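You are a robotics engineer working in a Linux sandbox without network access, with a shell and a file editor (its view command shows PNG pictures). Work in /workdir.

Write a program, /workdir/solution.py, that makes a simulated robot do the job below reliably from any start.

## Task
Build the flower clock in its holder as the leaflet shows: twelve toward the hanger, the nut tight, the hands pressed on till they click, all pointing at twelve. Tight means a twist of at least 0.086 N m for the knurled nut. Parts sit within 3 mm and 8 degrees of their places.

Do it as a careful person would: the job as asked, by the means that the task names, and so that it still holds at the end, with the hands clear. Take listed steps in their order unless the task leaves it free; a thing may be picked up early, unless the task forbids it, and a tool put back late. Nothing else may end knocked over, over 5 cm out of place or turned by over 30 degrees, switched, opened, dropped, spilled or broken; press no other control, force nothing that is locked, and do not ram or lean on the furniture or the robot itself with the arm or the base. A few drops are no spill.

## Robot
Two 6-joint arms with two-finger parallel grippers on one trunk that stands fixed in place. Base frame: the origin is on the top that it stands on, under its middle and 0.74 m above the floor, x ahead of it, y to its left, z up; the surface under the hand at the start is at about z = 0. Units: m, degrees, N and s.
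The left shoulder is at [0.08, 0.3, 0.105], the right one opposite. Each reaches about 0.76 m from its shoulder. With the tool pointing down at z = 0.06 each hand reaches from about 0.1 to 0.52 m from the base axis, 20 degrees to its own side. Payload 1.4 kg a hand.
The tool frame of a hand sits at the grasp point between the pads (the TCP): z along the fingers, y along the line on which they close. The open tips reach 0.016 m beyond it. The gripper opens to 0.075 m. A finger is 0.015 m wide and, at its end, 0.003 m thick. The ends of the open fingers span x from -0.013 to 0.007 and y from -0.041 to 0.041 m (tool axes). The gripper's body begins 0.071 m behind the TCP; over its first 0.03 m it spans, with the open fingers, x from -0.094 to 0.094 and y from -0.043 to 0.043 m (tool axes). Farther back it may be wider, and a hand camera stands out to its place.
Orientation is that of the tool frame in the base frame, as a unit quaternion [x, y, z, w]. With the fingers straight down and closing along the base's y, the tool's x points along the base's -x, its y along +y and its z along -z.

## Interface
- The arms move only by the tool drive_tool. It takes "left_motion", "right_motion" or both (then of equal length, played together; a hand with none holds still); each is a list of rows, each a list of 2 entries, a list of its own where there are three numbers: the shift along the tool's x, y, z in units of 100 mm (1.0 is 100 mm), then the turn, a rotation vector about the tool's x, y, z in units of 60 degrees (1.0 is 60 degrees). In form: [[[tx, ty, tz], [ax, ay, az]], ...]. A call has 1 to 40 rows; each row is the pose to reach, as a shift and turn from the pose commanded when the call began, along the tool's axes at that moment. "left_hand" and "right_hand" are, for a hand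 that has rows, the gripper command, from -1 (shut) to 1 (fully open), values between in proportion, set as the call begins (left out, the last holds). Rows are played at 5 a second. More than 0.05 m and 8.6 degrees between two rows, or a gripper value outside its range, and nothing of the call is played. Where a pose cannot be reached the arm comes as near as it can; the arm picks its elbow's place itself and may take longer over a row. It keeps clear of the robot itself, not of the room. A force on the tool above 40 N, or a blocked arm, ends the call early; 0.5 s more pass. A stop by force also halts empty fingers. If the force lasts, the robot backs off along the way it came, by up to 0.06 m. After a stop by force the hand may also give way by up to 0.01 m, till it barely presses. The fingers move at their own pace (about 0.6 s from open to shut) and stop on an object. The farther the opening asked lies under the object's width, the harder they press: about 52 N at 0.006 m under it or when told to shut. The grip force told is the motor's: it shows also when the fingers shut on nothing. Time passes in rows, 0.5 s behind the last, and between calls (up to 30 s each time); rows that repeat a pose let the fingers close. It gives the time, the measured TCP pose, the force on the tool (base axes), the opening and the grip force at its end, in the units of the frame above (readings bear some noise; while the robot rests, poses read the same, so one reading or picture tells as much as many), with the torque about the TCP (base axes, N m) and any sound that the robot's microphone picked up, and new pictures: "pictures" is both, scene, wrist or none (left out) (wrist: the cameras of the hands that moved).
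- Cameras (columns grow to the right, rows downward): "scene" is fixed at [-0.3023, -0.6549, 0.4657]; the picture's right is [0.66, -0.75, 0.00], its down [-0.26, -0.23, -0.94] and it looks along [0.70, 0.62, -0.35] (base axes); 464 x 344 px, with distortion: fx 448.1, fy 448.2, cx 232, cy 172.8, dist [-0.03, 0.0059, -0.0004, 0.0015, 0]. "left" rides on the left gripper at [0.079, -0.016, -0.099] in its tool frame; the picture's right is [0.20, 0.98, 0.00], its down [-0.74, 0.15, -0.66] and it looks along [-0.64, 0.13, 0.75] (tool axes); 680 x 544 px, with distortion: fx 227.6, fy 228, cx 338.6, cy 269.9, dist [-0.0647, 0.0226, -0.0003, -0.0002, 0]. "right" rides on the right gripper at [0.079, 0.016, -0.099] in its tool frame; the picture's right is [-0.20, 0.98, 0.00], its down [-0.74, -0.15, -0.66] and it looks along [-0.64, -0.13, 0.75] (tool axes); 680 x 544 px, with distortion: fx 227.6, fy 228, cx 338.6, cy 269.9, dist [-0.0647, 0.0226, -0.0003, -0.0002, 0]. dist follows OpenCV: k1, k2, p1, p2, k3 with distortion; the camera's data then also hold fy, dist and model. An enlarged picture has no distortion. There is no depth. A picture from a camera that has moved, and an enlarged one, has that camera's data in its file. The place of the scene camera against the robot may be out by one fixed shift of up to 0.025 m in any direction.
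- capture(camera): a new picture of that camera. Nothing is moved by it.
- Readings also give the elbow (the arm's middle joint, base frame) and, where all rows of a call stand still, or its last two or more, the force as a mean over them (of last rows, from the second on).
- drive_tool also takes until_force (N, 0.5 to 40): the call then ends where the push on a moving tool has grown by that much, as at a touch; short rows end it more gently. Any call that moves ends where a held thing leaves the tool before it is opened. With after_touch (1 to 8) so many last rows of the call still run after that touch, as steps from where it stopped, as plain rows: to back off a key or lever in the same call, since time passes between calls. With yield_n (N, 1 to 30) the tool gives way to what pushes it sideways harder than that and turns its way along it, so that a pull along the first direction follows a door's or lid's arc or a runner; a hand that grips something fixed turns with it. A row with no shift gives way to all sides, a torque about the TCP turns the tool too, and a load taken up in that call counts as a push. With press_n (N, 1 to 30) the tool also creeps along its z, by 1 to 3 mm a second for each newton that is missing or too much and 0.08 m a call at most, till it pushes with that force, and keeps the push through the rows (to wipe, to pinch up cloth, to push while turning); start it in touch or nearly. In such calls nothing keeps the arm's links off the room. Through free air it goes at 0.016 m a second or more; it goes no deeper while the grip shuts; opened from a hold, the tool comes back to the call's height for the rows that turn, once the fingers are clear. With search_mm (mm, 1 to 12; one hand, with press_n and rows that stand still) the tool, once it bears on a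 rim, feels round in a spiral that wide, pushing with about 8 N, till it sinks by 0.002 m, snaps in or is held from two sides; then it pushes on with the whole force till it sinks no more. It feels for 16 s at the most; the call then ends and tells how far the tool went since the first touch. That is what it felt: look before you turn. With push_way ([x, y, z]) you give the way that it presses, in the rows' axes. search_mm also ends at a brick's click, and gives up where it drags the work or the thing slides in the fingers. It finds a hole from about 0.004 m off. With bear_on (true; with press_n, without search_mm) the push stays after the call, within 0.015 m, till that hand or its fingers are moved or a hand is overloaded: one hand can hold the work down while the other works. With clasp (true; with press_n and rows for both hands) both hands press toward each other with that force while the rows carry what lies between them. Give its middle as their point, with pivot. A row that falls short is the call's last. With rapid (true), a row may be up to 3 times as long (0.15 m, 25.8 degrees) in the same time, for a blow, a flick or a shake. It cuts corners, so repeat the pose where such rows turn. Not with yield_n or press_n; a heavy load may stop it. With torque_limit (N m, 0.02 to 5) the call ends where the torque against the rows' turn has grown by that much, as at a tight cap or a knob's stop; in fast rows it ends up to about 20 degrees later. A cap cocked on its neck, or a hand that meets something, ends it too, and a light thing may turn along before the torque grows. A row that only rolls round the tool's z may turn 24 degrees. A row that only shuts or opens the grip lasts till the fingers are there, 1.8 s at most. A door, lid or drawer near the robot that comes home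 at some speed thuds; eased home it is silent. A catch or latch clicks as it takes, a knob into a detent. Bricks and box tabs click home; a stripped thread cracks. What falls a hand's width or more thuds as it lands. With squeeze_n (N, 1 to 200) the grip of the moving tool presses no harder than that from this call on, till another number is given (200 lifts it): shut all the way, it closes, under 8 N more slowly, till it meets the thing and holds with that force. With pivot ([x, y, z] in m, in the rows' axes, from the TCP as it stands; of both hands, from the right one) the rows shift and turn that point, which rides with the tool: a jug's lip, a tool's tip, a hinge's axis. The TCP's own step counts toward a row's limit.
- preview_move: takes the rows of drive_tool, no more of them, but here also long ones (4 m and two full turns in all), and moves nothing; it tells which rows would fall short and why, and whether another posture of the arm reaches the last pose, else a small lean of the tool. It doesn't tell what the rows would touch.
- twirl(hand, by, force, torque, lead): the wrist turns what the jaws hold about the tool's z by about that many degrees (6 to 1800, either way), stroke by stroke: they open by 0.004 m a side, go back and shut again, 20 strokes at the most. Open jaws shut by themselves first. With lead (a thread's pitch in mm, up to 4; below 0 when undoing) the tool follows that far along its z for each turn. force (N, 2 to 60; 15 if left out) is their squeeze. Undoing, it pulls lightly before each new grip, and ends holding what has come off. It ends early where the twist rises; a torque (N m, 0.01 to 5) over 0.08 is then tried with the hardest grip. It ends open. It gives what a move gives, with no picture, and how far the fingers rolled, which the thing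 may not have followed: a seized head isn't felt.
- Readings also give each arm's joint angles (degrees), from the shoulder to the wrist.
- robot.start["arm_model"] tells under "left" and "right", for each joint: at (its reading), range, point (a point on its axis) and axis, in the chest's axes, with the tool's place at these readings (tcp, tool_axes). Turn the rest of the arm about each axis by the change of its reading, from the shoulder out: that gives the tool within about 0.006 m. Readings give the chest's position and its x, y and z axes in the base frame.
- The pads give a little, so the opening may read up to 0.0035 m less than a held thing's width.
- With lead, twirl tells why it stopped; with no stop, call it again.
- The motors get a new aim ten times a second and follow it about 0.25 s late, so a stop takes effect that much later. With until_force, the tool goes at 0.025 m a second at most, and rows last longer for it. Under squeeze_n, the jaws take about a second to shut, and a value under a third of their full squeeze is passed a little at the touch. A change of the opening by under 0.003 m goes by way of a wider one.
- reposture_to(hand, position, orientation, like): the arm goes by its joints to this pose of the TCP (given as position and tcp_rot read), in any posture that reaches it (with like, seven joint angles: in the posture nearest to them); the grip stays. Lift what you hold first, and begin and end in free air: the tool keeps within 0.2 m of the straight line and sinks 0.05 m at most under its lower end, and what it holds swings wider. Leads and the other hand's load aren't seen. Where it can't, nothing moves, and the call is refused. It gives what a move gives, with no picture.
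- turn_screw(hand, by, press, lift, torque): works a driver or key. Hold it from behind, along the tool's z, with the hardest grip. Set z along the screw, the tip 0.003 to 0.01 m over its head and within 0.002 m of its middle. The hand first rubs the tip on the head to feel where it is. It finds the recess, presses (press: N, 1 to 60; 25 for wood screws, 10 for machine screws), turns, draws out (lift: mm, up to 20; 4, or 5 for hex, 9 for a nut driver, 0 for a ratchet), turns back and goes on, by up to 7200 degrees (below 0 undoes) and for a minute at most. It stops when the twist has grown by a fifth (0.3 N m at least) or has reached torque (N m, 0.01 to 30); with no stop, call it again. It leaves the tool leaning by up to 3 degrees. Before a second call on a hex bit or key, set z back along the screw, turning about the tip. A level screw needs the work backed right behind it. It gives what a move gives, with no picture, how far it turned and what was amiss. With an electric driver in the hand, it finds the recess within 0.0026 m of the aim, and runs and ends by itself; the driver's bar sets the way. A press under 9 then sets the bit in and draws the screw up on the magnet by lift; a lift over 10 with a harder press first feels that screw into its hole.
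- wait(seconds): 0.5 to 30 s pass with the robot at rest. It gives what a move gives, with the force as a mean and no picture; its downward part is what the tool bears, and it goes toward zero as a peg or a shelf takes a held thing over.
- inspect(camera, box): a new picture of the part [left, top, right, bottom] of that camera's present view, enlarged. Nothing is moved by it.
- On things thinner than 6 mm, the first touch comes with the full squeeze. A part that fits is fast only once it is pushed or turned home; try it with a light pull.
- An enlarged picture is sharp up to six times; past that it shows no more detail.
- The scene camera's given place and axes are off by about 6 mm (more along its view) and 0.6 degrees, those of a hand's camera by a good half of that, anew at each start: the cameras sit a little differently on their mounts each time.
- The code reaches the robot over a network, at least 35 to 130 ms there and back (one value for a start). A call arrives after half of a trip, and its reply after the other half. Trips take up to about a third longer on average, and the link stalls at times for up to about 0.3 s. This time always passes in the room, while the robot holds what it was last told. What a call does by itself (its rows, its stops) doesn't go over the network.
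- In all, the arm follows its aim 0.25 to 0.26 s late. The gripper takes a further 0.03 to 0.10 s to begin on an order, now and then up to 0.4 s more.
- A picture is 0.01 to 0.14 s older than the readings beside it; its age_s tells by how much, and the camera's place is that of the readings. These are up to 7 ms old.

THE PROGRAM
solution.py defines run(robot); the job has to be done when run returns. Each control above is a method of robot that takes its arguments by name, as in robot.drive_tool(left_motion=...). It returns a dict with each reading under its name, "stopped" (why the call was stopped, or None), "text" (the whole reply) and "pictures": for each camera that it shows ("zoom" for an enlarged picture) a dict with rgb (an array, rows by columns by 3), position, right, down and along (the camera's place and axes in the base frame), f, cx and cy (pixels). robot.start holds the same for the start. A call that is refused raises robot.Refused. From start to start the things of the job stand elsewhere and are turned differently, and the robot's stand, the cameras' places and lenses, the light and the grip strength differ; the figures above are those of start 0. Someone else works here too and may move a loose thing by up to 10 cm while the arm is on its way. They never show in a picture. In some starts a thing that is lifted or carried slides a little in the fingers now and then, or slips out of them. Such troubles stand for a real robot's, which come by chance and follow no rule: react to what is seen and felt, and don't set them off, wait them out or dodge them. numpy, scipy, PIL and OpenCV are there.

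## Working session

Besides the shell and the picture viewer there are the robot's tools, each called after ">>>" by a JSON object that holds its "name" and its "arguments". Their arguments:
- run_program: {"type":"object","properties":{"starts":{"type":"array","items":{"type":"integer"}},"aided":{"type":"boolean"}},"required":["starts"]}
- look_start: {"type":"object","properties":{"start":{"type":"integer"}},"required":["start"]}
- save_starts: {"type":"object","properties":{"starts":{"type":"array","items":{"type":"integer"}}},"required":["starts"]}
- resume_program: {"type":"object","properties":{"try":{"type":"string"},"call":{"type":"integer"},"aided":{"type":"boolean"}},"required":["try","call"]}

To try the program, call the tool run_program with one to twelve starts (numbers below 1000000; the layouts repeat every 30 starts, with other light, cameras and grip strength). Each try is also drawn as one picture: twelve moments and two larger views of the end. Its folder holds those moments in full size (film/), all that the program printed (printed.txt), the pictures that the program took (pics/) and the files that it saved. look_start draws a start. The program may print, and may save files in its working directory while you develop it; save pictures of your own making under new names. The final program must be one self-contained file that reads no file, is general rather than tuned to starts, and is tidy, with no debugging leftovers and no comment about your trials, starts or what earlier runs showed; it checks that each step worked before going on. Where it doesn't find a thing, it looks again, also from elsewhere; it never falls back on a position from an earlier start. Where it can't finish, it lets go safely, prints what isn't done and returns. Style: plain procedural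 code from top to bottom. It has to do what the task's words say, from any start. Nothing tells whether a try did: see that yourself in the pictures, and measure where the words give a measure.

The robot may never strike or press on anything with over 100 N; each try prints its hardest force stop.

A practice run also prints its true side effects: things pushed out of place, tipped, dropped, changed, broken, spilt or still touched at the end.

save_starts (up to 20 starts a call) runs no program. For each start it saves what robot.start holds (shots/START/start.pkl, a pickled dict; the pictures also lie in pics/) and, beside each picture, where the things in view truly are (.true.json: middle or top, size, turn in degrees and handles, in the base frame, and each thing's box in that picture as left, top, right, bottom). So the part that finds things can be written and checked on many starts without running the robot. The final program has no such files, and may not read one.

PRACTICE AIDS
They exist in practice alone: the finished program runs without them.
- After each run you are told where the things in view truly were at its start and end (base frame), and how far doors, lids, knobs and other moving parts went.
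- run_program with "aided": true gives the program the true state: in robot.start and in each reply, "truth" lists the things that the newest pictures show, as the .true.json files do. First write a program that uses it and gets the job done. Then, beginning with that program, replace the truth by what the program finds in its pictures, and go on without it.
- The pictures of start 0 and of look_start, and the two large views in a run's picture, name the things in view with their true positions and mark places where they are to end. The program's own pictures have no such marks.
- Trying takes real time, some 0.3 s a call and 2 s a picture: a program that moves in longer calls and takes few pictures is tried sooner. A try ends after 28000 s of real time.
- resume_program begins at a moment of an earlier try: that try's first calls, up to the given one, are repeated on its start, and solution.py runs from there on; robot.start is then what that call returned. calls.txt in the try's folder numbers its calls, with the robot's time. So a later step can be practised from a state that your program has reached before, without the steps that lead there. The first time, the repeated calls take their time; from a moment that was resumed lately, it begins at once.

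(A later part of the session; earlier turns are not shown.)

```bash
cd /workdir; cat src/f_tasks.py
```

```text
# ---------------------------------------------------------------- looking around

BOARD_OF = {"left": "dial board", "right": "hands board"}
# Where a hand goes to look: heading of the arm toward the middle, distance from its foot, turn of the hand toward the middle
LOOKOUTS = [(0, 0.21, 0), (40, 0.25, 10), (-30, 0.21, -10), (55, 0.27, 35), (20, 0.27, 0), (65, 0.33, 0), (-60, 0.22, -10)]


def see_fixtures(picture):
    """Looks for the large things that stand still; gives those that were found."""
    standing = [name for name in (*FIXTURES, DIAL) if name in W["things"] and W["things"][name]["on"] not in SIDE]
    return {name for name in standing if see(picture, name, 0.55)}


def look_out(hand, spot):
    if spot[0] > 45:
        park(OTHER[hand])
    travel(hand, posture(hand, *spot), FULL_OPENING)
    picture = wide_picture(hand)
    find_mount(hand, picture)
    see_fixtures(picture)
    return picture


def survey():
    """Finds the boards, the holder and, if it shows, the spacer."""
    for hand in SIDE:
        find_mount(hand, prepared(hand, W["lens"][hand]))
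    for turn, spot in enumerate(LOOKOUTS):
        for hand in SIDE:
            wanted = [name for name in (BOARD_OF[hand], "holder") if name not in W["things"]]
            if turn < 2 or wanted or not W["mounted"][hand]:
                picture = look_out(hand, spot)
                for name in wanted:
                    find_fixture(picture, name)
                if turn and SPACER not in W["things"] and all(name in W["things"] for name in FIXTURES):
                    find_loose(picture, SPACER)
    missing = [name for name in FIXTURES if name not in W["things"]] + [f"{hand} fingers" for hand in SIDE if not W["mounted"][hand]]
    if missing:
        raise Unfinished("not found: " + ", ".join(missing))


def look_for(picture, name):
    """Looks for a part on its peg, on the shaft and lying about."""
    hand, board = picture["hand"], PARTS[name][4]
    if board and in_view(picture, thing_pose(board)[:3, 3]) and not see(picture, board, 0.4):
        find_fixture(picture, board)
    pins = [(board, apply(thing_pose(board), peg_pose(name)[:3, 3]))] if board else []
    pins += [("movement", seat_pose(name, 0, rest_height(name))[:3, 3])] * (name in W["taken"])
    return any(in_view(picture, place) and find_near(hand, name, place, on) for on, place in pins) or find_loose(picture, name)


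def search(name):
    """Looks around for a part that isn't where it was thought to be, first near its last place."""
    place = W["last place"].pop(name, np.array([0.25, -0.1, 0])) * [1, 1, 0]
    hands = sorted(SIDE, key=lambda hand: np.linalg.norm(place - arm_base(hand)))
    for hand in hands:
        park(OTHER[hand])
        if watch(hand, ring_points(0.03, ground(place[None])[0] + 0.01, 8, place), 0.22):
            picture = wide_picture(hand)
            see_fixtures(picture)
            if look_for(picture, name):
                return
    for hand in hands:
        park(OTHER[hand])
        if any(look_for(look_out(hand, spot), name) for spot in LOOKOUTS):
            return
    raise Unfinished(f"the {name} is nowhere to be seen")


def study(hand, name, wide=True):
    """Looks closely at a part; tells whether it was found."""
    if wide:
        picture = wide_picture(hand)
        see_fixtures(picture)
        see(picture, name)
    middle = apply(thing_pose(name), SURFACE[name].mean(0))
    picture = close_picture(hand, middle, np.ptp(SURFACE[name], axis=0).max() + 0.06)
    if is_on(name, "movement"):
        see(picture, "movement")
    return see(picture, name, shifted=True)


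def study_shaft(hand, name, wide=True):
    """Looks closely at the shaft and at a part over it or on it; tells whether the part was found."""
    if wide:
        picture = wide_picture(hand)
        if not {"holder", "movement", DIAL} & see_fixtures(picture):
            find_fixture(picture, "holder")
    middle = (seat_pose(name, 0, 0.08)[:3, 3] + apply(thing_pose(name), SURFACE[name].mean(0))) / 2
    picture = close_picture(hand, middle, 0.1)
    for other in (NUT, *POINTER, "movement"):
        if other == "movement" or other != name and is_on(other, "movement"):
            see(picture, other)
    return see(picture, name, shifted=True)


# ---------------------------------------------------------------- taking parts

SQUEEZE = 20
FINGER_TIPS = np.array([0, 0, TIP])


def in_hand(hand, name):
    return inv(tool_pose(hand)) @ thing_pose(name)


def on_shaft(name):
    """A part's pose in the movement's frame."""
    return inv(thing_pose("movement")) @ thing_pose(name)


def clear_rise(name):
    """How far a part has to go up to be free of its peg or of the shaft."""
    return max(0.02, SHAFT_TIP + 0.01 - on_shaft(name)[2, 3]) if is_on(name, "movement") else 0.02


def grasp(hand, name, grip, squeeze=SQUEEZE):
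    """Closes the fingers on a part from above."""
    park(OTHER[hand])
    travel(hand, over(hand, thing_pose(name) @ grip, clear_rise(name) + 0.015), open_for(name))
    for height, step in ((HEIGHT[name] + 0.004, 0.008), (MM, 0.004)):
        if not study(hand, name) and shown(hand, name) > 0.4:
            lose(name, "is not where it was")
        move(hand, lifted(thing_pose(name) @ grip, height), step)
    study(hand, name, False)
    trim(hand, inv(grip)[:3, 3], thing_pose(name)[:3, 3], 0.8 * MM, 0.6 * MM, 8)
    if is_on(name, None) and HEIGHT[name] < 3 * MM:
        sink(hand, inv(grip)[:3, 3], thing_pose(name)[2, 3] - 2.5 * MM, 1)
    ease(hand)
    set_opening(hand, 0, squeeze)
    doubt(name, spread(0.5, 0.15, 1.5, 5))
    if not holds(hand, name):
        set_opening(hand, open_for(name))
        lift(hand, clear_rise(name))
        lose(name, "was missed by the fingers")
    study(hand, name, False)
    hand_over(name, hand)
    W["taken"].add(name)


def take(hand, name, grip):
    rise = clear_rise(name)
    grasp(hand, name, grip)
    lift(hand, rise, 0.005)
    doubt(name, spread(0.15, 0.15, 1.5, 1))


def set_down(hand, name, T):
    """Lays the part in the hand down at a pose."""
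    travel(hand, over(hand, T @ inv(in_hand(hand, name)), 0.025))
    see_fixtures(wide_picture(hand))
    move(hand, lifted(T, 5 * MM) @ inv(in_hand(hand, name)), 0.006)
    sink(hand, in_hand(hand, name)[:3, 3], T[2, 3] - 3 * MM, 1.5)
    ease(hand)
    suppose(name, None, pose((*thing_pose(name)[:2, 3], T[2, 3]), rz(yaw_of(thing_pose(name)))), spread(3, 0.3, 1.5, 4))
    if name == DIAL:
        withdraw(hand)
    else:
        set_opening(hand, open_for(name))
        lift(hand, 0.03)


def pick(name):
    """Takes a part with a grip that serves for putting it on, if need be by way of the table; gives the hand."""
    for to_clock in (True, False, True):
        choice = choose_top_grip(name, thing_pose(name), is_on(name, None), to_clock)
        if choice:
            hand, grip = choice
            spot = None if to_clock else free_spot(hand, name, grip)
            if to_clock or spot is not None:
                take(hand, name, grip)
                if to_clock:
                    return hand
                set_down(hand, name, spot)
    raise Unfinished(f"there is no way to grip the {name}")


# ---------------------------------------------------------------- putting parts on the shaft

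def off_axis(name):
    return np.linalg.norm(on_shaft(name)[:2, 3])


def entry_height(name):
    """The top of the step of the shaft on which a part sits."""
    return SHAFT[1 + list(POINTER).index(name), 2] if name in POINTER else SHAFT[0, 2]


def rest_height(name):
    """Where a part comes to lie when it is put on."""
    return THREAD_START if name == NUT else SEAT[name]


def twelve():
    """The heading for the hands: midway between the hanger's line and the dial's twelve."""
    return yaw_of(on_shaft(DIAL)) / 2 if is_on(DIAL, "movement") else 0.0


def sits(name, height):
    if not is_on(name, "movement"):
        return False
    T = on_shaft(name)
    lines = (0, 2 * twelve()) if name in POINTER else (0,)
    straight = is_round(name) or name == DIAL or all(abs(yaw_of(T) - line) < (6.5 if name in POINTER else 4.5) for line in lines)
    return off_axis(name) < 2.5 * MM and abs(T[2, 3] - height) < 2 * MM and tilt_of(T) < 5 and straight


def clicked():
    """Whether a click was heard in this step, and nothing came off since."""
    return W["heard"].rfind("snap") > W["heard"].rfind("pop")


def centre(hand, name, tolerance, tries):
    """Brings the hole of the part in the hand to where the shoulder will lower it onto its step of the shaft."""
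    hole = in_hand(hand, name)[:3, 3]
    fall = point_jacobian(hand, read_joints(hand), hole)[:3, SHOULDER]
    goal = seat_pose(name, 0, entry_height(name))[:3, 3] + fall / fall[2] * (on_shaft(name)[2, 3] - entry_height(name))
    trim(hand, hole, goal, tolerance, 5 * MM, tries)


def lower(hand, name, height, push=3.0):
    return sink(hand, in_hand(hand, name)[:3, 3], seat_pose(name, 0, height)[2, 3], push)


def work_down(hand, name, height, push=3.0):
    """Lowers the part in the hand onto its step of the shaft, and wiggles it where it is held up on the step's edge."""
    for size in (1.5 * MM, 3 * MM, 0):
        if lower(hand, name, height, push) or clicked() or on_shaft(name)[2, 3] < entry_height(name) - 2 * MM or not size:
            return
        wiggle(hand, in_hand(hand, name)[:3, 3], size)


def thread(hand, name, yaw):
    """Brings the part in the hand down the shaft and onto its own step; a clock hand is pressed till it clicks.

    The fingers hide most of a pointer from their own camera, so the other hand's camera watches it from the side.
    """
    entry, top, cameras = entry_height(name), SHAFT_TIP + 0.012, [hand]

    def start():
        return swung_up(hand, needed_joints(hand, seat_pose(name, yaw, entry) @ inv(in_hand(hand, name))), top - entry)

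    def look(wide=True):
        for camera in cameras:
            study_shaft(camera, name, wide)

    travel(hand, start())
    if name in POINTER and watch(OTHER[hand], apply(thing_pose(name), SURFACE[name][-5:] + [0, 0, MM]), 0.18, 0.5):
        cameras.append(OTHER[hand])
    for attempt in range(5):
        for _ in range(4):
            look()
            if np.abs(start() - read_joints(hand)).max() < 2.5 and off_axis(name) < 5 * MM:
                break
            glide(hand, [start()], 0.006)
        centre(hand, name, 0.7 * MM, 6)
        lower(hand, name, entry + 4.5 * MM)
        look()
        if is_round(name) or abs(yaw_of(on_shaft(name)) - yaw) < 3.5:
            centre(hand, name, 0.35 * MM, 5)
            work_down(hand, name, max(entry - 3 * MM, rest_height(name)))
            doubt(name, spread(0.15, 0.3, 1.5, 0.5))
            if not clicked():
                look(False)
            entered = on_shaft(name)[2, 3] < entry - 1.5 * MM and off_axis(name) < 2.5 * MM
            if name in POINTER and entered and abs(yaw_of(on_shaft(name)) - yaw) < 5:
                press(hand, name)
            if clicked() or entered and (name not in POINTER or attempt):
                return
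        lift(hand, top - on_shaft(name)[2, 3], 0.005)
    raise Unfinished(f"the {name} won't go onto the shaft")


def press(hand, name):
    for push in (1.5, 3, 5, 8):
        if not clicked():
            lower(hand, name, SEAT[name] - 4 * MM, push)


def let_go(hand, name):
    """Leaves a part on the clock and looks how it sits."""
    ease(hand)
    turn = yaw_of(on_shaft(name))
    suppose(name, "movement", pose((0, 0, rest_height(name)), rz(turn)), spread(0.1, 0.3, 0.5, 3) if clicked() else spread(0.3, 0.7, 1.5, 3))
    set_opening(hand, open_for(name))
    lift(hand, SHAFT_TIP + 0.012 - min(rest_height(name), 0.085))
    if not study(hand, name):
        lose(name, "is not on its seat")


def fit_ring(name):
    hand = pick(name)
    yaw = best_placing(hand, name, inv(in_hand(hand, name)))[2]
    thread(hand, name, yaw)
    if rest_height(name) < 0.065:
        move(hand, seat_pose(name, yaw, SEAT[name] + 5 * MM) @ inv(in_hand(hand, name)), 0.004)
        study_shaft(hand, name, False)
    lower(hand, name, rest_height(name) + max(DIP[name], 0) * MM + 0.5 * MM, 1.5)
    let_go(hand, name)


def loosen(name):
    """Twists a clock hand that has clicked on askew till it comes off, and lifts it; gives the hand that holds it."""
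    choice = choose_top_grip(name, thing_pose(name), False)
    if choice is None:
        raise Unfinished(f"there is no way to grip the {name}")
    hand, grip = choice
    way = np.sign(twelve() - yaw_of(on_shaft(name)))
    grasp(hand, name, grip, 200)
    for _ in range(4):
        move(hand, seat_pose(name, yaw_of(on_shaft(name)) + 8 * way) @ inv(in_hand(hand, name)), 0.002)
        if not clicked():
            lift(hand, SHAFT_TIP + 0.01 - SEAT[name], 0.005)
            doubt(name, spread(0.15, 0.15, 1.5, 5))
            return hand
    let_go(hand, name)
    raise Mishap(f"the {name} won't come off")


def fit_hand(name):
    hand = loosen(name) if clicked() and is_on(name, "movement") else pick(name)
    thread(hand, name, twelve())
    let_go(hand, name)


# ---------------------------------------------------------------- the dial

def study_dial(hand):
    """Tells whether the dial was found."""
    see_fixtures(wide_picture(hand))
    picture = close_picture(hand, thing_pose(DIAL)[:3, 3], 0.19)
    see(picture, "holder")
    see(picture, DIAL, shifted=True)
    read_dial(picture)
    return see(picture, DIAL)


def pinch_dial(hand, pinch):
    """Takes the dial off its stand by the rim."""
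    grip = side_grip(*pinch)
    park(OTHER[hand])
    travel(hand, needed_joints(hand, thing_pose(DIAL) @ grip @ pose((0, 0, -0.04))), pinch_opening(pinch[-1]))
    if not {DIAL, "dial board"} & see_fixtures(wide_picture(hand)):
        picture = wide_picture(OTHER[hand])
        if in_view(picture, thing_pose(DIAL)[:3, 3]) and not {DIAL, "dial board"} & see_fixtures(picture):
            lose(DIAL, "is not where it was")
    move(hand, thing_pose(DIAL) @ grip)
    see_fixtures(wide_picture(hand))
    trim(hand, inv(grip)[:3, 3], thing_pose(DIAL)[:3, 3], 3 * MM, 1.5 * MM)
    ease(hand)
    set_opening(hand, 0, 6)
    set_opening(hand, 0, 40)
    T = in_hand(hand, DIAL)
    up = np.array([0, np.sign(T[1, 2]), 0])
    R = cv2.Rodrigues(np.cross(T[:3, 2], up))[0] @ T[:3, :3]
    suppose(DIAL, hand, pose(T[:3, 3] * [1, 0, 1] - up * HEIGHT[DIAL] / 2, R), spread(2, 1.5, 2.5, 1.5))
    W["taken"].add(DIAL)
    lift(hand, 0.025, 0.012)


def withdraw(hand):
    """Lets go of the dial's rim."""
    set_opening(hand, 0.01, 6)
    back = tool_pose(hand)[:3, 2] * [-1, -1, 0]
    move(hand, pose(0.04 * back / np.linalg.norm(back)) @ tool_pose(hand))


def lay_dial(hand, pinch):
    """Puts the dial on the shaft while the other hand's camera watches."""
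    helper = OTHER[hand]

    def aim(height):
        R = thing_pose("movement")[:3, :3] @ side_grip(*pinch)[:3, :3]
        return pose(seat_pose(DIAL, 0, height)[:3, 3] - R @ in_hand(hand, DIAL)[:3, 3], R)

    def look():
        see_fixtures(wide_picture(hand))
        see(close_picture(hand, seat_pose(DIAL, 0, 0.075)[:3, 3], 0.1), "movement")
        return study_dial(helper)

    travel(hand, needed_joints(hand, aim(SHAFT_TIP + 0.018)))
    if not watch(helper, apply(thing_pose(DIAL), np.vstack([ring_points(0.055, 0.003, 12), ring_points(0.003, 0.003, 4)]))):
        raise Unfinished(f"the {helper} hand has no place to look from")
    for _ in range(4):
        for _ in range(4):
            if not (look() or look()):
                lose(DIAL, "is not seen in the fingers")
            if off_axis(DIAL) < MM and on_shaft(DIAL)[2, 3] < SHAFT_TIP + 0.014:
                break
            trim(hand, in_hand(hand, DIAL)[:3, 3], seat_pose(DIAL, 0, SHAFT_TIP + 0.008)[:3, 3], 0.7 * MM, 4 * MM)
        lower(hand, DIAL, 0.085, 1.5)
        look()
        if off_axis(DIAL) < 2.5 * MM and on_shaft(DIAL)[2, 3] < 0.089:
            centre(hand, DIAL, 0.4 * MM, 5)
            work_down(hand, DIAL, DIAL_RELEASE + 2 * MM, 2)
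            doubt(DIAL, spread(0.5, 0.5, 1.5, 1))
            if study_dial(helper) and off_axis(DIAL) < 2.5 * MM and on_shaft(DIAL)[2, 3] < 0.0785:
                break
        move(hand, aim(SHAFT_TIP + 0.012), 0.008)
    else:
        raise Unfinished("the dial won't go onto the shaft")
    ease(hand)
    suppose(DIAL, "movement", pose((0, 0, SEAT[DIAL]), rz(yaw_of(on_shaft(DIAL)))), spread(0.4, 0.5, 1.0, 2))
    withdraw(hand)
    if not study_dial(helper):
        lose(DIAL, "is not on its seat")


def fit_dial(name):
    choice = None if is_on(name, None) else choose_side_grip()
    if choice is None:
        raise Unfinished("there is no way to grip the dial")
    _, hand, taking, putting = choice
    pinch_dial(hand, taking)
    lay_dial(hand, putting)


# ---------------------------------------------------------------- turning the nut and the dial

NUT_OPENING, DIAL_OPENING = 0.03, 0.07
SNUG, TIGHT = 0.1, 0.125  # N m at which a stroke ends
DIAL_LEAD = 2.5  # degrees by which the nut drags the dial along as it is tightened


def about_shaft(turner, turn, height):
    """The tool with its finger tips round the shaft at a height, turned from its middle heading."""
    R = downward(turner["middle"] + turn, turner["lean"])
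    return thing_pose("movement") @ pose((0, 0, height), R) @ pose((0, 0, -TIP - 0.5 * MM))


def choose_turner():
    """The hand, its lean, its middle heading and the half width of its strokes for turning about the shaft."""
    options = []
    for hand in SIDE:
        around = surroundings(hand, ["movement", *PARTS], True)
        for lean in (0, 5, 10):
            turner = {"hand": hand, "lean": lean, "middle": 0}
            turner["middle"] = min(range(-180, 180, 5), key=lambda turn: facing_cost(hand, about_shaft(turner, turn, 0.075)))
            for half in (90, 60, 30):
                poses = [about_shaft(turner, turn, z) for turn in range(-half, half + 1, 30) for z in (SEAT[WASHER], 0.085)]
                room = comfort(hand, poses, DIAL_OPENING, around)
                if room > 0:
                    far = np.linalg.norm(thing_pose("movement")[:2, 3] - arm_base(hand)[:2])
                    options.append((half / 30 + min(room, 1.5) - far - lean / 25, dict(turner, half=half)))
    if not options:
        raise Unfinished("neither hand can turn about the shaft")
    return max(options, key=lambda o: o[0])[1]


def swing(turner, turn, height, pace=8.0, **options):
    """Turns the tool about the shaft, by pace degrees a row; gives why it stopped early, or None."""
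    hand = turner["hand"]
    T = inv(thing_pose("movement")) @ tool_pose(hand)
    start = [wrap(yaw_of(T) + 180 - turner["middle"]), apply(T, FINGER_TIPS)[2] - 0.5 * MM]
    ways = np.linspace(start, [turn, height], int(abs(turn - start[0]) / (2 * pace - 2)) + 2)[1:]
    return glide(hand, [needed_joints(hand, about_shaft(turner, *way)) for way in ways], 0.03, pace, **options)


def dial_turn(hand):
    """By how much the dial's twelve is off the hanger's line, as a hand over the shaft sees it."""
    doubt(DIAL, spread(0.1, 0, 0.2, 1))
    picture = wide_picture(hand)
    read_dial(picture)
    see_fixtures(picture)
    return yaw_of(on_shaft(DIAL))


def turn_dial(turner, goal, allowed_miss, pushes):
    """Turns the dial with the tips of the open fingers pressed on it; tells whether it had to be turned."""
    hand, top, turned = turner["hand"], SEAT[WASHER], False
    for push in pushes:
        by = np.clip(goal - dial_turn(hand), -2 * turner["half"], 2 * turner["half"])
        if abs(by) < allowed_miss:
            break
        set_opening(hand, DIAL_OPENING)
        swing(turner, -by / 2, top + 8 * MM)
        dial_turn(hand)
        sink(hand, FINGER_TIPS, seat_pose(DIAL, 0, top - 2 * MM)[2, 3], 1.5)
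        swing(turner, by / 2, top, 2.0, press_n=push)
        lift(hand, 0.01)
        displace(DIAL, pose(R=rz(by * (abs(by) > 30))))
        turned = True
    if turned:
        set_opening(hand, NUT_OPENING)
    return turned


def nut_height(hand, expected):
    """Looks how far down the nut is."""
    suppose(NUT, "movement", pose((0, 0, expected)), spread(0.05, 0.7, 0.1, 0.1))
    picture = close_picture(hand, seat_pose(NUT, 0, 0.08)[:3, 3], 0.09)
    see(picture, "movement")
    see(picture, NUT)
    return float(np.clip(on_shaft(NUT)[2, 3], SEAT[NUT], THREAD_START))


def nut_stroke(turner, half, squeeze, pace, limit):
    """One clockwise stroke on the nut; tells whether its twist reached the limit."""
    hand, height = turner["hand"], on_shaft(NUT)[2, 3]
    swing(turner, half, height + 3 * MM)
    height = nut_height(hand, height)
    trim(hand, FINGER_TIPS, seat_pose(NUT, 0, height + 2.5 * MM)[:3, 3], 1.2 * MM, 1.5 * MM, 5)
    set_opening(hand, 0, squeeze)
    gripped, fall = holds(hand, NUT), PITCH * half / 180
    stopped = gripped and swing(turner, -half, height + 2.5 * MM - fall, pace, torque_limit=limit)
    ease(hand)
    set_opening(hand, NUT_OPENING)
    if gripped and not stopped:
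        displace(NUT, pose((0, 0, max(-fall, SEAT[NUT] - on_shaft(NUT)[2, 3]))))
    return "torque" in str(stopped)


def tighten(turner):
    if not any(nut_stroke(turner, 30, 200, 3.0, TIGHT) for _ in range(5)):
        raise Unfinished("the nut won't get tight")


def screw_nut():
    """Runs the nut down, sets the dial's twelve toward the hanger, and tightens the nut."""
    turner = choose_turner()
    hand, half = turner["hand"], turner["half"]
    park(OTHER[hand])
    travel(hand, over(hand, about_shaft(turner, 0, 0.082), 0.02), NUT_OPENING)
    dial_turn(hand)
    move(hand, about_shaft(turner, 0, 0.082))
    turn_dial(turner, DIAL_LEAD, 10, (2, 2, 4, 4))
    aligned = False
    for _ in range(22 * 90 // half):
        snug = nut_stroke(turner, half, 40, 8.0, SNUG)
        left = on_shaft(NUT)[2, 3] - SEAT[NUT]
        if snug and left < 3 * MM:
            break
        if left < 2.2 * MM and not aligned:
            turn_dial(turner, DIAL_LEAD, 2, (2, 4, 7))
            aligned = True
    else:
        raise Unfinished("the nut won't run down")
    tighten(turner)
    for _ in range(3):
        if abs(dial_turn(hand)) > 4 and turn_dial(turner, DIAL_LEAD / 2, 1.5, (7, 14)):
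            tighten(turner)
    swing(turner, 0, 0.08)
    lift(hand, 0.025)
    if not study(hand, NUT) or on_shaft(NUT)[2, 3] > SEAT[NUT] + 3 * MM:
        raise Unfinished("the nut is not down on the washer")
    suppose(NUT, "movement", pose((0, 0, SEAT[NUT])), spread(0.1, 0.3, 0.2, 0.1))
```

```bash
cd /workdir; cat src/d_motion.py src/z_run.py
```

```text
# ---------------------------------------------------------------- moving the arms

SHOULDER = 1
SHOULDER_STIFFNESS = 1.4  # N m for a degree
SMALLEST_STEP = np.array([0.1, 0.2, 0.2, 0.12, 0.1, 0.15])  # what a sticking joint can be moved by


def start_arms():
    W["command"] = {hand: read_joints(hand) for hand in SIDE}
    W["drag"] = {hand: np.array([0.4, 1.0, 0.55, 0.7, 0.7, 0.85]) for hand in SIDE}


def grip_command(width):
    return float(np.clip(2 * width / FULL_OPENING - 1, -1, 1))


def as_rows(hand, path):
    """The robot's rows for joint angles; a turn counts on past 180 degrees."""
    back, rows, turn = inv(forward(hand, W["command"][hand])), [], np.zeros(3)
    for q in path:
        step = to_vector(back @ forward(hand, q))
        other_way = step[3:] * (1 - 2 * np.pi / max(np.linalg.norm(step[3:]), 1e-9))
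        turn = min(step[3:], other_way, key=lambda t: np.linalg.norm(t - turn))
        rows.append([(step[:3] * 10).tolist(), (turn / DEG / 60).tolist()])
    return {hand + "_motion": rows}


def held_by(hand):
    return next((name for name, thing in W["things"].items() if thing["on"] == hand), None)


def open_for(name):
    return 0.02 if name == DIAL else 2 * RADIUS[name] + 0.014


def holds(hand, name):
    """Whether the fingers stand as far apart as the part is wide."""
    return abs(opening(hand) - (0 if name == DIAL else 2 * RADIUS[name] - MM)) < 3.5 * MM


def lose(name, why, hand=None):
    """Gives up what was thought of a part's place, and opens the hand that should have held it."""
    W["last place"][name] = thing_pose(name)[:3, 3]
    del W["things"][name]
    if hand:
        set_opening(hand, open_for(name))
    raise Mishap(f"the {name} {why}")


def play(hand, path, width=None, **options):
    """Commands joint angles row by row; gives why the robot stopped early, or None."""
    if width is not None:
        options[hand + "_hand"] = grip_command(width)
    for first in range(0, len(path), 40):
        piece = path[first:first + 40]
        reply = call("drive_tool", **as_rows(hand, piece), **options)
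        W["command"][hand] = np.array(piece[-1], float)
        stopped = reply["stopped"] or ("out of reach" if "out of reach" in reply["text"] else None)
        if stopped or "press_n" in options:
            regain(hand)
        load = held_by(hand)
        if load and (not holds(hand, load) or "left the tool" in str(stopped)):
            lose(load, "slipped out of the fingers", hand)
        if stopped:
            return stopped
    return None


def allowed(hand, corners):
    """Whether the robot itself sees nothing against a way."""
    rows = in_rows(hand, corners, 0.04, 10)
    rows = [rows[i] for i in np.unique(np.linspace(0, len(rows) - 1, 40).round().astype(int))]
    try:
        return "fall short" not in call("preview_move", **as_rows(hand, rows))["text"]
    except W["robot"].Refused:
        return False


def in_rows(hand, corners, step=0.03, turn=7.0):
    """Rows along straight lines in joint space, from the present command through the corners."""
    rows, q = [], W["command"][hand]
    for corner in corners:
        corner = np.clip(corner, LOW + 0.3, HIGH - 0.3)
        poses = [forward(hand, q + (corner - q) * t) for t in np.linspace(0, 1, 7)]
        hops = np.array([to_vector(inv(a) @ b) for a, b in zip(poses, poses[1:])])
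        n = 6 * max(np.linalg.norm(hops[:, :3], axis=1).max() / step, np.linalg.norm(hops[:, 3:], axis=1).max() / DEG / turn)
        n = int(np.ceil(max(n, np.abs(corner - q).max() / 10, 1)))
        rows += [q + (corner - q) * (k + 1) / n for k in range(n)]
        q = corner
    return rows


def stand(hand, rows=1, **options):
    return play(hand, [W["command"][hand]] * rows, **options)


def set_opening(hand, width, squeeze=200):
    stand(hand, 4 if squeeze == 200 else 7, width=width, squeeze_n=squeeze)


def regain(hand):
    """Sets the robot's command to where the arm is, so that both it and this program know it."""
    q = np.clip(read_joints(hand), LOW + 0.5, HIGH - 0.5)
    T = forward(hand, q)
    try:
        call("reposture_to", hand=hand, position=T[:3, 3].tolist(),
             orientation=Rotation.from_matrix(T[:3, :3]).as_quat().tolist(), like=np.insert(q, 2, 0).tolist())
    except W["robot"].Refused:
        if np.abs(W["command"][hand] - q).max() < 3:
            return
    W["command"][hand] = q


def glide(hand, corners, step=0.01, turn=None, **options):
    """Moves through joint readings, each joint's command running ahead by as much as its friction holds it back."""
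    q, drag = read_joints(hand), W["drag"][hand]
    path = []
    for corner in corners:
        way = corner - q
        lead = np.where(np.abs(way) > SMALLEST_STEP, np.sign(way) * drag, 0)
        path += [q + lead] * (not path) + [corner + lead]
        q = corner
    start = in_rows(hand, path[:1])
    before, W["command"][hand] = W["command"][hand], start[-1]
    rows = start + in_rows(hand, path[1:], step, turn or min(7.0, 400 * step))
    W["command"][hand] = before
    stopped = play(hand, rows + rows[-1:], **options)
    lag = (W["command"][hand] - read_joints(hand)) * np.sign(way)
    if not stopped:
        drag += 0.25 * np.where(np.abs(way) > 1, np.clip(lag, 0.2, 1.6) - drag, 0)
    return stopped


def needed_joints(hand, T):
    q = joints_for(hand, T)
    if joint_room(q) < -3:
        raise Unfinished(f"the {hand} arm can't reach where it has to go")
    return np.clip(q, LOW + 1, HIGH - 1)


def move(hand, T, step=0.008, **options):
    """A straight move of the tool to a true pose."""
    here = tool_pose(hand)
    way = to_vector(inv(here) @ T)
    n = int(max(np.linalg.norm(way[:3]) / 0.025, np.linalg.norm(way[3:]) / DEG / 12)) + 1
    corners = [joints_for(hand, here @ to_pose(way * (k + 1) / n)) for k in range(n - 1)]
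    return glide(hand, [q for q in corners if joint_room(q) > 0] + [needed_joints(hand, T)], step, **options)


def point_jacobian(hand, q, point):
    """How a point on the tool shifts, and the tool turns, for one degree of each joint."""
    T = forward(hand, q)
    columns = []
    for e in np.eye(6):
        moved = forward(hand, q + 0.01 * e)
        columns.append(np.r_[apply(moved, point) - apply(T, point), to_vector(moved @ inv(T))[3:]] / 0.01)
    return np.stack(columns, 1)


def fine_joints(hand, point):
    """The three joints that place a point best: the shoulder and the wrist while the tool points down."""
    if tool_pose(hand)[2, 2] < -0.5:
        return [SHOULDER, 3, 4]
    J = point_jacobian(hand, read_joints(hand), point)[:3]
    return max(([0, 2, 3], [0, 2, 4], [0, 3, 4], [2, 3, 4]), key=lambda joints: np.linalg.svd(J[:, joints])[1][-1])


def trim(hand, point, goal, across=0.3 * MM, up=1.0 * MM, tries=14):
    """Brings a point of the tool to a goal with a few joints, while friction holds the others still.

    The shoulder sticks hardest, so its smallest steps are made with short pulses.
    """
    joints, drag = fine_joints(hand, point), W["drag"][hand]
    pulse = 1.8 * drag[SHOULDER]
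    for attempt in range(tries + 1):
        q = read_joints(hand)
        miss = goal - apply(tool_pose(hand, q), point)
        level, centred = abs(miss[2]) < up, np.hypot(miss[0], miss[1]) < across
        if level and centred or attempt == tries or np.linalg.norm(miss) > 0.025:
            return level and centred
        J = point_jacobian(hand, q, point)[:3]
        used = [j for j in joints if j != SHOULDER or not level]
        rows = slice(0, len(used))
        way = np.zeros(6)
        way[used] = np.linalg.lstsq(J[rows][:, used], miss[rows], rcond=None)[0]
        way = np.clip(way, -3, 3)
        moving = np.abs(way) * np.linalg.norm(J, axis=0) > 0.5 * across
        ahead = (W["command"][hand] - q) * np.sign(way)
        lead = np.maximum(0.75 * drag + 0.9 * np.abs(way), np.minimum(ahead, 2 * drag) + 0.6 * np.abs(way) + 0.02)
        command = q + np.where(moving, np.sign(way) * lead, 0)
        if moving[SHOULDER] and abs(way[SHOULDER]) < 0.6:
            command[SHOULDER] = q[SHOULDER]
            kick = command + np.eye(6)[SHOULDER] * np.sign(way[SHOULDER]) * (pulse + 1.2 * abs(way[SHOULDER]))
            play(hand, np.clip([kick, command], LOW + 0.3, HIGH - 0.3))
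            gone = (read_joints(hand) - q)[SHOULDER] / way[SHOULDER]
            pulse = np.clip(pulse + (0.17 if gone < 0.3 else -0.2 if gone > 1.5 else 0), 1, 3.2)
        else:
            play(hand, in_rows(hand, [command]))


def ease(hand):
    """Takes the strain off the joints without moving them."""
    play(hand, in_rows(hand, [read_joints(hand)]))


def sink(hand, point, height, push=3.0):
    """Lowers a point of the tool to a height with the shoulder alone; False if it is held up before that."""
    drag, command = W["drag"][hand][SHOULDER], read_joints(hand)
    for _ in range(12):
        q = read_joints(hand)
        rate = -point_jacobian(hand, q, point)[2, SHOULDER]
        left = (apply(tool_pose(hand, q), point)[2] - height) / rate
        if left * rate < 0.4 * MM:
            return True
        ahead = W["command"][hand][SHOULDER] - q[SHOULDER]
        most = drag + 0.3 + push * rate / DEG / SHOULDER_STIFFNESS
        if ahead > most - 0.05:
            return False
        command[SHOULDER] = q[SHOULDER] + min(max(ahead, 0.8 * drag) + max(0.7 * left, 0.15), most)
        if play(hand, in_rows(hand, [command], 0.006)):
            return False
    return False


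def wiggle(hand, point, size):
    """Leads a point of the tool round a widening spiral, while the shoulder keeps its push."""
    q = read_joints(hand)
    joints = [j for j in fine_joints(hand, point) if j != SHOULDER]
    steps = np.linalg.inv(point_jacobian(hand, q, point)[:len(joints), joints])[:, :2]
    q[SHOULDER] = W["command"][hand][SHOULDER]
    rows = np.tile(q, (25, 1))
    for k, a in enumerate(np.arange(24) * 45 + 20):
        out, onward = (steps @ rz(a)[:2, :2]).T
        rows[k, joints] += size * (k + 1) / 24 * out + 0.85 * W["drag"][hand][joints] * np.sign(onward)
    play(hand, np.clip(rows, LOW + 0.3, HIGH - 0.3))


def swung_up(hand, q, rise):
    """Joint readings at which the shoulder alone has raised the tool."""
    return q + np.eye(6)[SHOULDER] * rise / point_jacobian(hand, q, np.zeros(3))[2, SHOULDER]


def over(hand, T, rise):
    """Joint readings straight above a pose, or else where the shoulder swings the tool up from it."""
    q = joints_for(hand, lifted(T, rise))
    return q if joint_room(q) > 1 else swung_up(hand, needed_joints(hand, T), rise)


def lift(hand, rise, step=0.008):
    if joint_room(joints_for(hand, lifted(tool_pose(hand), rise))) > 1:
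        move(hand, lifted(tool_pose(hand), rise), step)
    else:
        glide(hand, [swung_up(hand, read_joints(hand), rise)], step)


# ---------------------------------------------------------------- the job

def begin(robot):
    W.clear()
    W.update({"robot": robot, "read": robot.start, "heard": "", "last place": {}, "taken": set()})
    start_filter([*FIXTURES, *PARTS])
    start_cameras()
    start_arms()


def done(name):
    return sits(name, rest_height(name)) and (name not in POINTER or clicked())


def put_on(name):
    """Puts a part on the clock, and tries again where that goes wrong."""
    W["heard"] = ""
    fit = fit_dial if name == DIAL else fit_hand if name in POINTER else fit_ring
    for _ in range(5):
        try:
            if name not in W["things"]:
                search(name)
            if not done(name):
                fit(name)
            if done(name):
                return
        except Mishap as mishap:
            print(f"Trying again: {mishap}.")
    raise Unfinished(f"the {name} won't sit as it should")


def put_away(hand):
    """Lays down what a hand still holds: the dial on its stand, other parts on the table."""
    name = held_by(hand)
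    if name and off_axis(name) < 5 * MM and on_shaft(name)[2, 3] < SHAFT_TIP:
        lift(hand, SHAFT_TIP + 0.012 - on_shaft(name)[2, 3])
    if name == DIAL:
        set_down(hand, name, thing_pose("dial board") @ peg_pose(name))
    elif name:
        spot = free_spot(hand, name, inv(in_hand(hand, name)))
        if spot is None:
            raise Unfinished(f"there is no place for the {name}")
        set_down(hand, name, spot)


def run(robot):
    begin(robot)
    steps = [HANGER, GASKET, SPACER, DIAL, WASHER, NUT, "tightening", *POINTER]
    try:
        survey()
        while steps:
            screw_nut() if steps[0] == "tightening" else put_on(steps[0])
            steps.pop(0)
    except Unfinished as trouble:
        print(f"Stopped: {trouble}. Not done: {', '.join(steps)}.")
    for hand in SIDE:
        try:
            put_away(hand)
            park(hand)
        except (Unfinished, Mishap) as trouble:
            print(f"The {hand} hand is not clear: {trouble}.")
```

```bash
cd /workdir; cat src/e_plan.py
```

```text
# ---------------------------------------------------------------- keeping clear

def surface_points(name):
    """Points spread over a thing, for keeping clear of it."""
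    if name == "holder":
        return np.vstack([frame_points(*BLOCK, 8), frame_points(*BLOCK[:2], 0.028, 4), frame_points(*PLATE, 12)])
    if name == "movement":
        return np.vstack([frame_points(*CASE, 5), [[0, 0, z] for z in (0.065, 0.075, 0.085, SHAFT_TIP)]])
    if name in FIXTURES:
        pegs = [(np.array(row[5]) * MM, 0.012 if row[5][2] > 30 else 0.004) for row in PARTS.values() if row[4] == name]
        return np.vstack([frame_points(*BOARD, 22)] + [ring_points(r, z, 6, p[:2]) for p, r in pegs for z in (p[2] / 2 + 0.005, p[2] + 0.004)])
    if name == HANGER:
        return frame_points(0.033, 0.015, HEIGHT[name], 5) + [0.019, 0, 0]
    if name == DIAL:
        return np.vstack([ring_points(r, HEIGHT[name], n) for r, n in ((0.06, 36), (0.045, 24), (0.028, 14))])
    pointer = [[x, 0, POINTER_TOP] for x in np.linspace(0.01, POINTER[name][-1, 0], 6)] if name in POINTER else []
    return np.array([*ring_points(RADIUS[name], HEIGHT[name], 12), *pointer])


SURFACE = {name: surface_points(name) for name in (*FIXTURES, *PARTS)}
TRUNK = np.vstack([*(balls(ring_points(0.041, z, 16), 0.012) for z in (0.005, 0.025, 0.045)), [0, 0, 0.075, 0.05],
                   balls([[-0.38 * z, 0, 0.095 + z] for z in np.arange(0.02, 0.4, 0.03)], 0.035)])


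def posture(hand, heading, distance, turn, height=0.16):
    """Joint angles with the tool down; the heading and the hand's turn count toward the robot's middle."""
    s = -SIDE[hand]
    place = arm_base(hand) * [1, 1, 0] + rz(s * heading) @ [distance, 0, height]
    return inverse(hand, pose(place, downward(s * (heading + turn))))


def parked(hand):
    return posture(hand, -50, 0.2, 0, 0.2)


def is_parked(hand):
    return np.abs(read_joints(hand) - parked(hand)).max() < 6


def surroundings(hand, skip=(), alone=False):
    """Balls for all that an arm must keep clear of; if alone, the other arm is taken to be parked."""
    other = OTHER[hand]
    q = parked(other) if alone else read_joints(other)
    T = tool_pose(other, q)
    found = [TRUNK, np.vstack(link_balls(other, q)) + [0, 0, 0, 0.02], balls(apply(T, finger_corners(opening(other))), 0.02),
             balls(apply(T, [[-0.05, 0, -0.09], [-0.044, 0, -0.15], [0.01, 0, -0.1], [0.06, 0, -0.105]]), 0.07)]
    for name, thing in W["things"].items():
        if name not in skip and thing["on"] != hand:
            found.append(balls(apply(thing_pose(name), SURFACE[name]), 0))
    return np.vstack(found)


def gap_to(solids, points, radii):
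    return min(((points @ s[:, :3].T + s[:, 3]).max(1) - radii).min() for s in solids)


def gap_to_room(points, radii=0.0):
    """How far points stay from the table with its boards, and from the leaflet."""
    return (points[:, 2] - BOARD[2] - radii).min(), (leaflet_gap(points) - radii).min()


def clearance(hand, q, width, around, T=None):
    """The least gaps around the fingers and around the rest of the arm."""
    T = tool_pose(hand, q) if T is None else T
    upper, lower = link_balls(hand, q)
    local, radii = apply(inv(T), around[:, :3]), around[:, 3]
    fingers = min(gap_to(FINGER_SOLIDS[s], local - [0, s * width / 2, 0], radii) for s in (1, -1))
    fingers = min(fingers, gap_to_room(apply(T, finger_corners(width)))[1])
    links = np.vstack([upper[3:], lower])
    own = np.linalg.norm(upper[:, :3] - apply(T, W["mount"][hand][:3, 3]), axis=1).min() - 0.068
    body = min(gap_to(PALM_SOLIDS, local, radii), gap_to(PALM_SOLIDS[:2], apply(inv(T), upper[:, :3]), upper[:, 3]), own,
               (np.linalg.norm(links[:, None, :3] - around[:, :3], axis=2) - links[:, 3:] - radii).min(),
               *gap_to_room(apply(T, np.vstack(PALM))), *gap_to_room(links[:, :3], links[:, 3]))
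    return fingers, body


def comfort(hand, poses, width, around, margin=0.0):
    """Below 0 where the tool can't take these poses; 1 and more where there is room to spare."""
    least = 2.0
    for T in poses:
        if joint_room(inverse(hand, T)) < -6:
            return -9.0
    for T in poses:
        q = joints_for(hand, T)
        if joint_room(q) < -2:
            return -9.0
        fingers, body = clearance(hand, q, width, around, T)
        least = min(least, (joint_room(q) - 1) / 5, (fingers - margin - MM) / (4 * MM), (body - margin - 3 * MM) / (12 * MM))
        if least < 0:
            break
    return least


def way_lack(hand, corners, around):
    """By how much a way in joint space comes nearer to things than it should; near its ends it has to."""
    gaps, places, load = [], [], held_by(hand)
    inside = inv(tool_pose(hand)) @ thing_pose(load) if load else None
    for a, b in zip(corners, corners[1:]):
        for q in np.linspace(a, b, int(np.abs(b - a).max() / 2) + 2):
            T = tool_pose(hand, q)
            gap = min(*clearance(hand, q, opening(hand), around, T), apply(T, finger_corners(opening(hand)))[:, 2].min() - BOARD[2])
            if load:
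                gap = min(gap, gap_to(SOLIDS[load], apply(inv(T @ inside), around[:, :3]), around[:, 3]),
                          *gap_to_room(apply(T @ inside, SURFACE[load])))
            gaps.append(gap)
            places.append(T[:3, 3])
    gone = np.r_[0, np.cumsum(np.linalg.norm(np.diff(places, axis=0), axis=1))]
    wanted = np.minimum(np.minimum(gaps[0] + 0.1 * gone, gaps[-1] + 0.1 * (gone[-1] - gone)) - 3 * MM, 0.02)
    return max((wanted - gaps).max(), 0)


def raised(hand, q, height):
    """The posture that the shoulder and the elbow alone lift to about this height."""
    q = np.array(q, float)
    while forward(hand, q)[2, 3] < height and q[2] > LOW[2] + 8:
        near = np.linalg.norm((forward(hand, q)[:3, 3] - arm_base(hand))[:2]) < 0.3
        q += [0, -0.3, -1, 1, 0, 0] if near and q[3] < HIGH[3] - 4 else [0, -1, 0, 0, 0, 0]
    return q


def ways_to(hand, start, goal):
    """Ways in joint space, the plainest first."""
    yield [start, goal]
    heights = (0.07, 0.11, 0.15, 0.2, 0.26)
    for height in heights:
        yield [start, raised(hand, start, height), raised(hand, goal, height), goal]
    for height in heights[2:]:
        a, b = raised(hand, start, height), raised(hand, goal, height)
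        for share in (0.5, 0, 1):
            yield [start, a, np.r_[a[0] + share * (b[0] - a[0]), 0, 85, 50, (a[4:] + b[4:]) / 2], b, goal]
        yield [start, a, np.r_[a[0], 0, 85, 50, a[4:]], np.r_[b[0], 0, 85, 50, b[4:]], b, goal]


def clear_way(hand, goal):
    """The corners of the plainest way to joint readings that keeps clear of everything, or None."""
    regain(hand)
    around, options = surroundings(hand), []
    for way in ways_to(hand, read_joints(hand), goal):
        corners = [b for a, b in zip(way, way[1:]) if np.abs(b - a).max() > 0.3] or [goal]
        lack = way_lack(hand, way, around)
        if lack < 0.01 and allowed(hand, corners):
            options.append((lack, len(options), corners))
            if lack == 0:
                break
    return min(options)[2] if options else None


def travel(hand, goal, width=None):
    """Goes to joint readings; the other arm makes way if it has to and holds nothing."""
    other = OTHER[hand]
    for _ in range(3):
        corners = clear_way(hand, goal)
        if corners and not glide(hand, corners, 0.03, width=width):
            return
        if not corners:
            aside = not held_by(other) and not is_parked(other) and clear_way(other, parked(other))
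            if not aside:
                raise Unfinished(f"the {hand} arm has no clear way")
            glide(other, aside, 0.03)
    raise Unfinished(f"the {hand} arm was stopped on its way")


def park(hand):
    if not is_parked(hand):
        travel(hand, parked(hand))


# ---------------------------------------------------------------- choosing grips

# How far the finger tips reach below a part
DIP = {HANGER: 1.3, GASKET: 0.7, SPACER: -2.0, WASHER: 1.0, NUT: -1.5,
       "hour hand": -1.0, "minute hand": -1.5, "second hand": -1.5}
PINCH_RADIUS = 0.04  # how near the finger tips come to the dial's middle
DIAL_RELEASE = 0.073  # the height at which the dial is let go


def top_grip(name, yaw, lean, flat=False):
    """The tool in a part's frame as it grips the part from above; flat tells that the part has no room under it."""
    R = downward(yaw, lean)
    dip = min(DIP[name], -0.2) if flat else DIP[name]
    inward = min(5.2, (0.3 * HEIGHT[name] / MM if flat else 1.3) / max(np.tan(abs(lean) * DEG), 1e-3))
    lowest = R @ [np.copysign(5.2 * MM, lean + 0.01), 0, TIP + 0.5 * MM]
    balance = [4 * MM if name == HANGER else 0, 0, 0]
    return pose(balance - lowest - rz(yaw) @ [np.copysign(inward * MM, lean + 0.01), 0, dip * MM], R)


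def side_grip(flip, aside, yaw, tilt):
    """The tool in the dial's frame as it pinches the rim, coming in along the heading yaw.

    Where the tool is tilted, the pinch lifts the near side of the dial about the far edge of its stand.
    """
    R = rz(yaw) @ ry(90 + tilt) @ rz(90 * flip)
    middle = [0, 0, HEIGHT[DIAL] / 2 + 0.012 * np.tan(tilt * DEG)]
    return pose(middle + R @ [aside, 0, -TIP - np.sqrt(PINCH_RADIUS ** 2 - aside ** 2)], R)


def pinch_opening(tilt):
    return 0.02 + 0.144 * np.tan(tilt * DEG)


def seat_pose(name, yaw=0.0, height=None):
    return thing_pose("movement") @ pose((0, 0, SEAT[name] if height is None else height), rz(yaw))


def placing_comfort(hand, name, grip, yaw, around):
    poses = [seat_pose(name, yaw, z) @ grip for z in (SEAT[name] + 3 * MM, SHAFT_TIP + 0.01)]
    width = 0.01 if name == DIAL else 2 * RADIUS[name] + 0.008
    return comfort(hand, poses, width, around)


def facing_cost(hand, T):
    """Turning the wrist far from its middle costs a little."""
    q = inverse(hand, T)
    return 9.0 if q is None else (q[5] / 110) ** 2


def best_placing(hand, name, grip):
    """The worth, the comfort and the part's heading for the best way to put it on with this grip."""
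    around = surroundings(hand, ["movement", *[n for n in PARTS if is_on(n, "movement")]], True)
    options = []
    for yaw in np.arange(-180, 180, 15) if is_round(name) else [0]:
        room = placing_comfort(hand, name, grip, yaw, around)
        options.append((min(room, 1.2) - 0.3 * facing_cost(hand, seat_pose(name, yaw) @ grip), room, yaw))
    return max(options)


def choose_top_grip(name, T, flat, to_clock=True):
    """The hand and the grip, from above, with which a part that lies at T is best taken up and to the clock."""
    options = []
    for hand in SIDE:
        around = surroundings(hand, [name], True)
        around = around[(np.linalg.norm(around[:, :2] - T[:2, 3], axis=1) > 0.006) | (around[:, 3] > 0)]
        for lean in (10, 5, 15, 0, 20, 25, 30, 35, 40, 45, -10, -20, -30):
            if options and max(o[0] for o in options) > 1.2 - abs(lean - 10) / 50:
                continue
            picks = []
            for yaw in np.arange(-180, 180, 15) if is_round(name) else (0, -12, 12) if name in POINTER else (0, 180):
                grip = top_grip(name, yaw, lean, flat)
                room = comfort(hand, [T @ grip, lifted(T @ grip, 0.03)], open_for(name), around)
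                if room > 0:
                    eye = (T @ grip @ W["mount"][hand])[:3, 3]
                    unseen = behind_things(eye, apply(T, SURFACE[name]), name).mean() if flat else 0
                    askew = 0 if is_round(name) else abs(yaw) / (30 if name in POINTER else 100)
                    picks.append((min(room, 1.2) - 0.3 * facing_cost(hand, T @ grip) - askew - unseen, yaw))
            for worth, yaw in sorted(picks, reverse=True)[:1 if is_round(name) else 3]:
                grip = top_grip(name, yaw, lean, flat)
                placing, room, _ = best_placing(hand, name, grip) if to_clock else (2, 2, 0)
                if room > 0:
                    options.append((min(worth, placing) - abs(lean - 10) / 50, hand, grip))
    return max(options, key=lambda o: o[0])[1:] if options else None


def free_spot(hand, name, grip):
    """A place on the table where this hand can put a part down, and from where it can be taken to the clock."""
    around, options = surroundings(hand, [], True), []
    for back in (0.115, 0.15, 0):
        for aside in np.arange(-0.2, 0.21, 0.04):
            spot = thing_pose("holder")[:3, 3] * [1, 1, 0] + [-back, aside, 0]
            for yaw in range(-180, 180, 30) if is_round(name) else (0, -30, 30, -60, 60):
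                T = pose(spot, rz(yaw))
                if not ground(apply(T, SURFACE[name] * 1.6)).any():
                    room = comfort(hand, [lifted(T @ grip, z) for z in (2 * MM, 0.03)], open_for(name), around)
                    if room > 0.3:
                        options.append((np.hypot(back, aside), T))
                        break
    return next((T for _, T in sorted(options, key=lambda o: o[0]) if choose_top_grip(name, T, True)), None)


def side_grips(hand, pinch, ends, width, around):
    """For each heading, the worth and the tilt of the best pinch with which the tool can take its poses."""
    best = {}
    for yaw in range(-180, 180, 6):
        for tilt in (0, 3, 6, 9, 12, 15):
            if best.get(yaw, [-9])[0] < 1 - tilt / 25:
                room = comfort(hand, ends(side_grip(*pinch, yaw, tilt)), width(tilt), around)
                if room > 0:
                    best[yaw] = max(best.get(yaw, (-9, 0)), (min(room, 1.0) - tilt / 25, tilt))
    return best


def dial_placings(hand, pinch):
    name = DIAL
    low, high = seat_pose(name, 0, DIAL_RELEASE), seat_pose(name, 0, SHAFT_TIP + 0.015)
    return side_grips(hand, pinch, lambda grip: [low @ grip, low @ grip @ pose((0, 0, -0.03)), high @ grip],
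                      lambda tilt: 0.01, surroundings(hand, [name, SPACER], True))


def choose_side_grip():
    """The hand and the pinches with which the dial is best taken and put, twelve ahead if that can be."""
    T = thing_pose(DIAL)
    options = []
    for aside in (0, 0.025, -0.025):
        for hand in SIDE:
            for pinch in ((1, aside), (-1, aside)):
                picks = side_grips(hand, pinch, lambda grip: [T @ grip, T @ grip @ pose((0, 0, -0.04)), lifted(T @ grip, 0.02)],
                                   pinch_opening, surroundings(hand, [DIAL], True))
                for b, (put, put_tilt) in dial_placings(hand, pinch).items() if picks else ():
                    options += [(min(pick, put) + (pick + put) / 10 - 0.2 * (a != b) - abs(wrap(b - a)) / 500,
                                 hand, (*pinch, a, tilt), (*pinch, b, put_tilt)) for a, (pick, tilt) in picks.items()]
        if options and max(options)[0] > 0.85:
            break
    return max(options, default=None)


def viewpoints(hand, points, nearest, ahead):
    """Tool poses from which a hand's camera has a good view of some points, past the other arm; best first.

    The hand may be turned aside from the view. The white leaflet is a poor backdrop, and ahead is
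    what it is worth to look along the robot's x.
    """
    around, options = surroundings(hand), []
    for distance, aside in product(nearest + np.array([0, 0.04, 0.09, 0.14]), (0, 38, -38)):
        for heading, steep in product(range(-180, 180, 15), (26, 36, 48, 60, 72)):
            eye = points.mean(0) - distance * (rz(heading) @ ry(steep))[:, 0]
            R = downward(heading + aside, 76 - steep - 0.45 * abs(aside))
            T = pose(eye - R @ W["mount"][hand][:3, 3], R)
            backdrop = eye + (points - eye) * eye[2] / (eye[2] - points[:, 2:])
            worth = min(steep, 48) / 50 + steep / 200 + ahead * np.cos(heading * DEG) - (leaflet_gap(backdrop) < 0).mean()
            worth -= 4 * (distance - nearest) + abs(aside) / 200
            if len(options) < 5 or worth + 1 > options[4][0]:
                room = comfort(hand, [T], FULL_OPENING, around, 0.015)
                if room > 0:
                    options.append((worth + min(room, 1) - 3 * hidden(hand, points, eye=eye).mean(), T))
                    options.sort(key=lambda o: -o[0])
    return [T for _, T in options[:5]]


def watch(hand, points, nearest=0.18, ahead=0.0):
    """Takes a hand to where it has a good view of some points; tells whether it got there."""
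    for T in viewpoints(hand, points, nearest, ahead):
        corners = clear_way(hand, needed_joints(hand, T))
        if corners and not glide(hand, corners, 0.03, width=FULL_OPENING):
            return True
    return False
```

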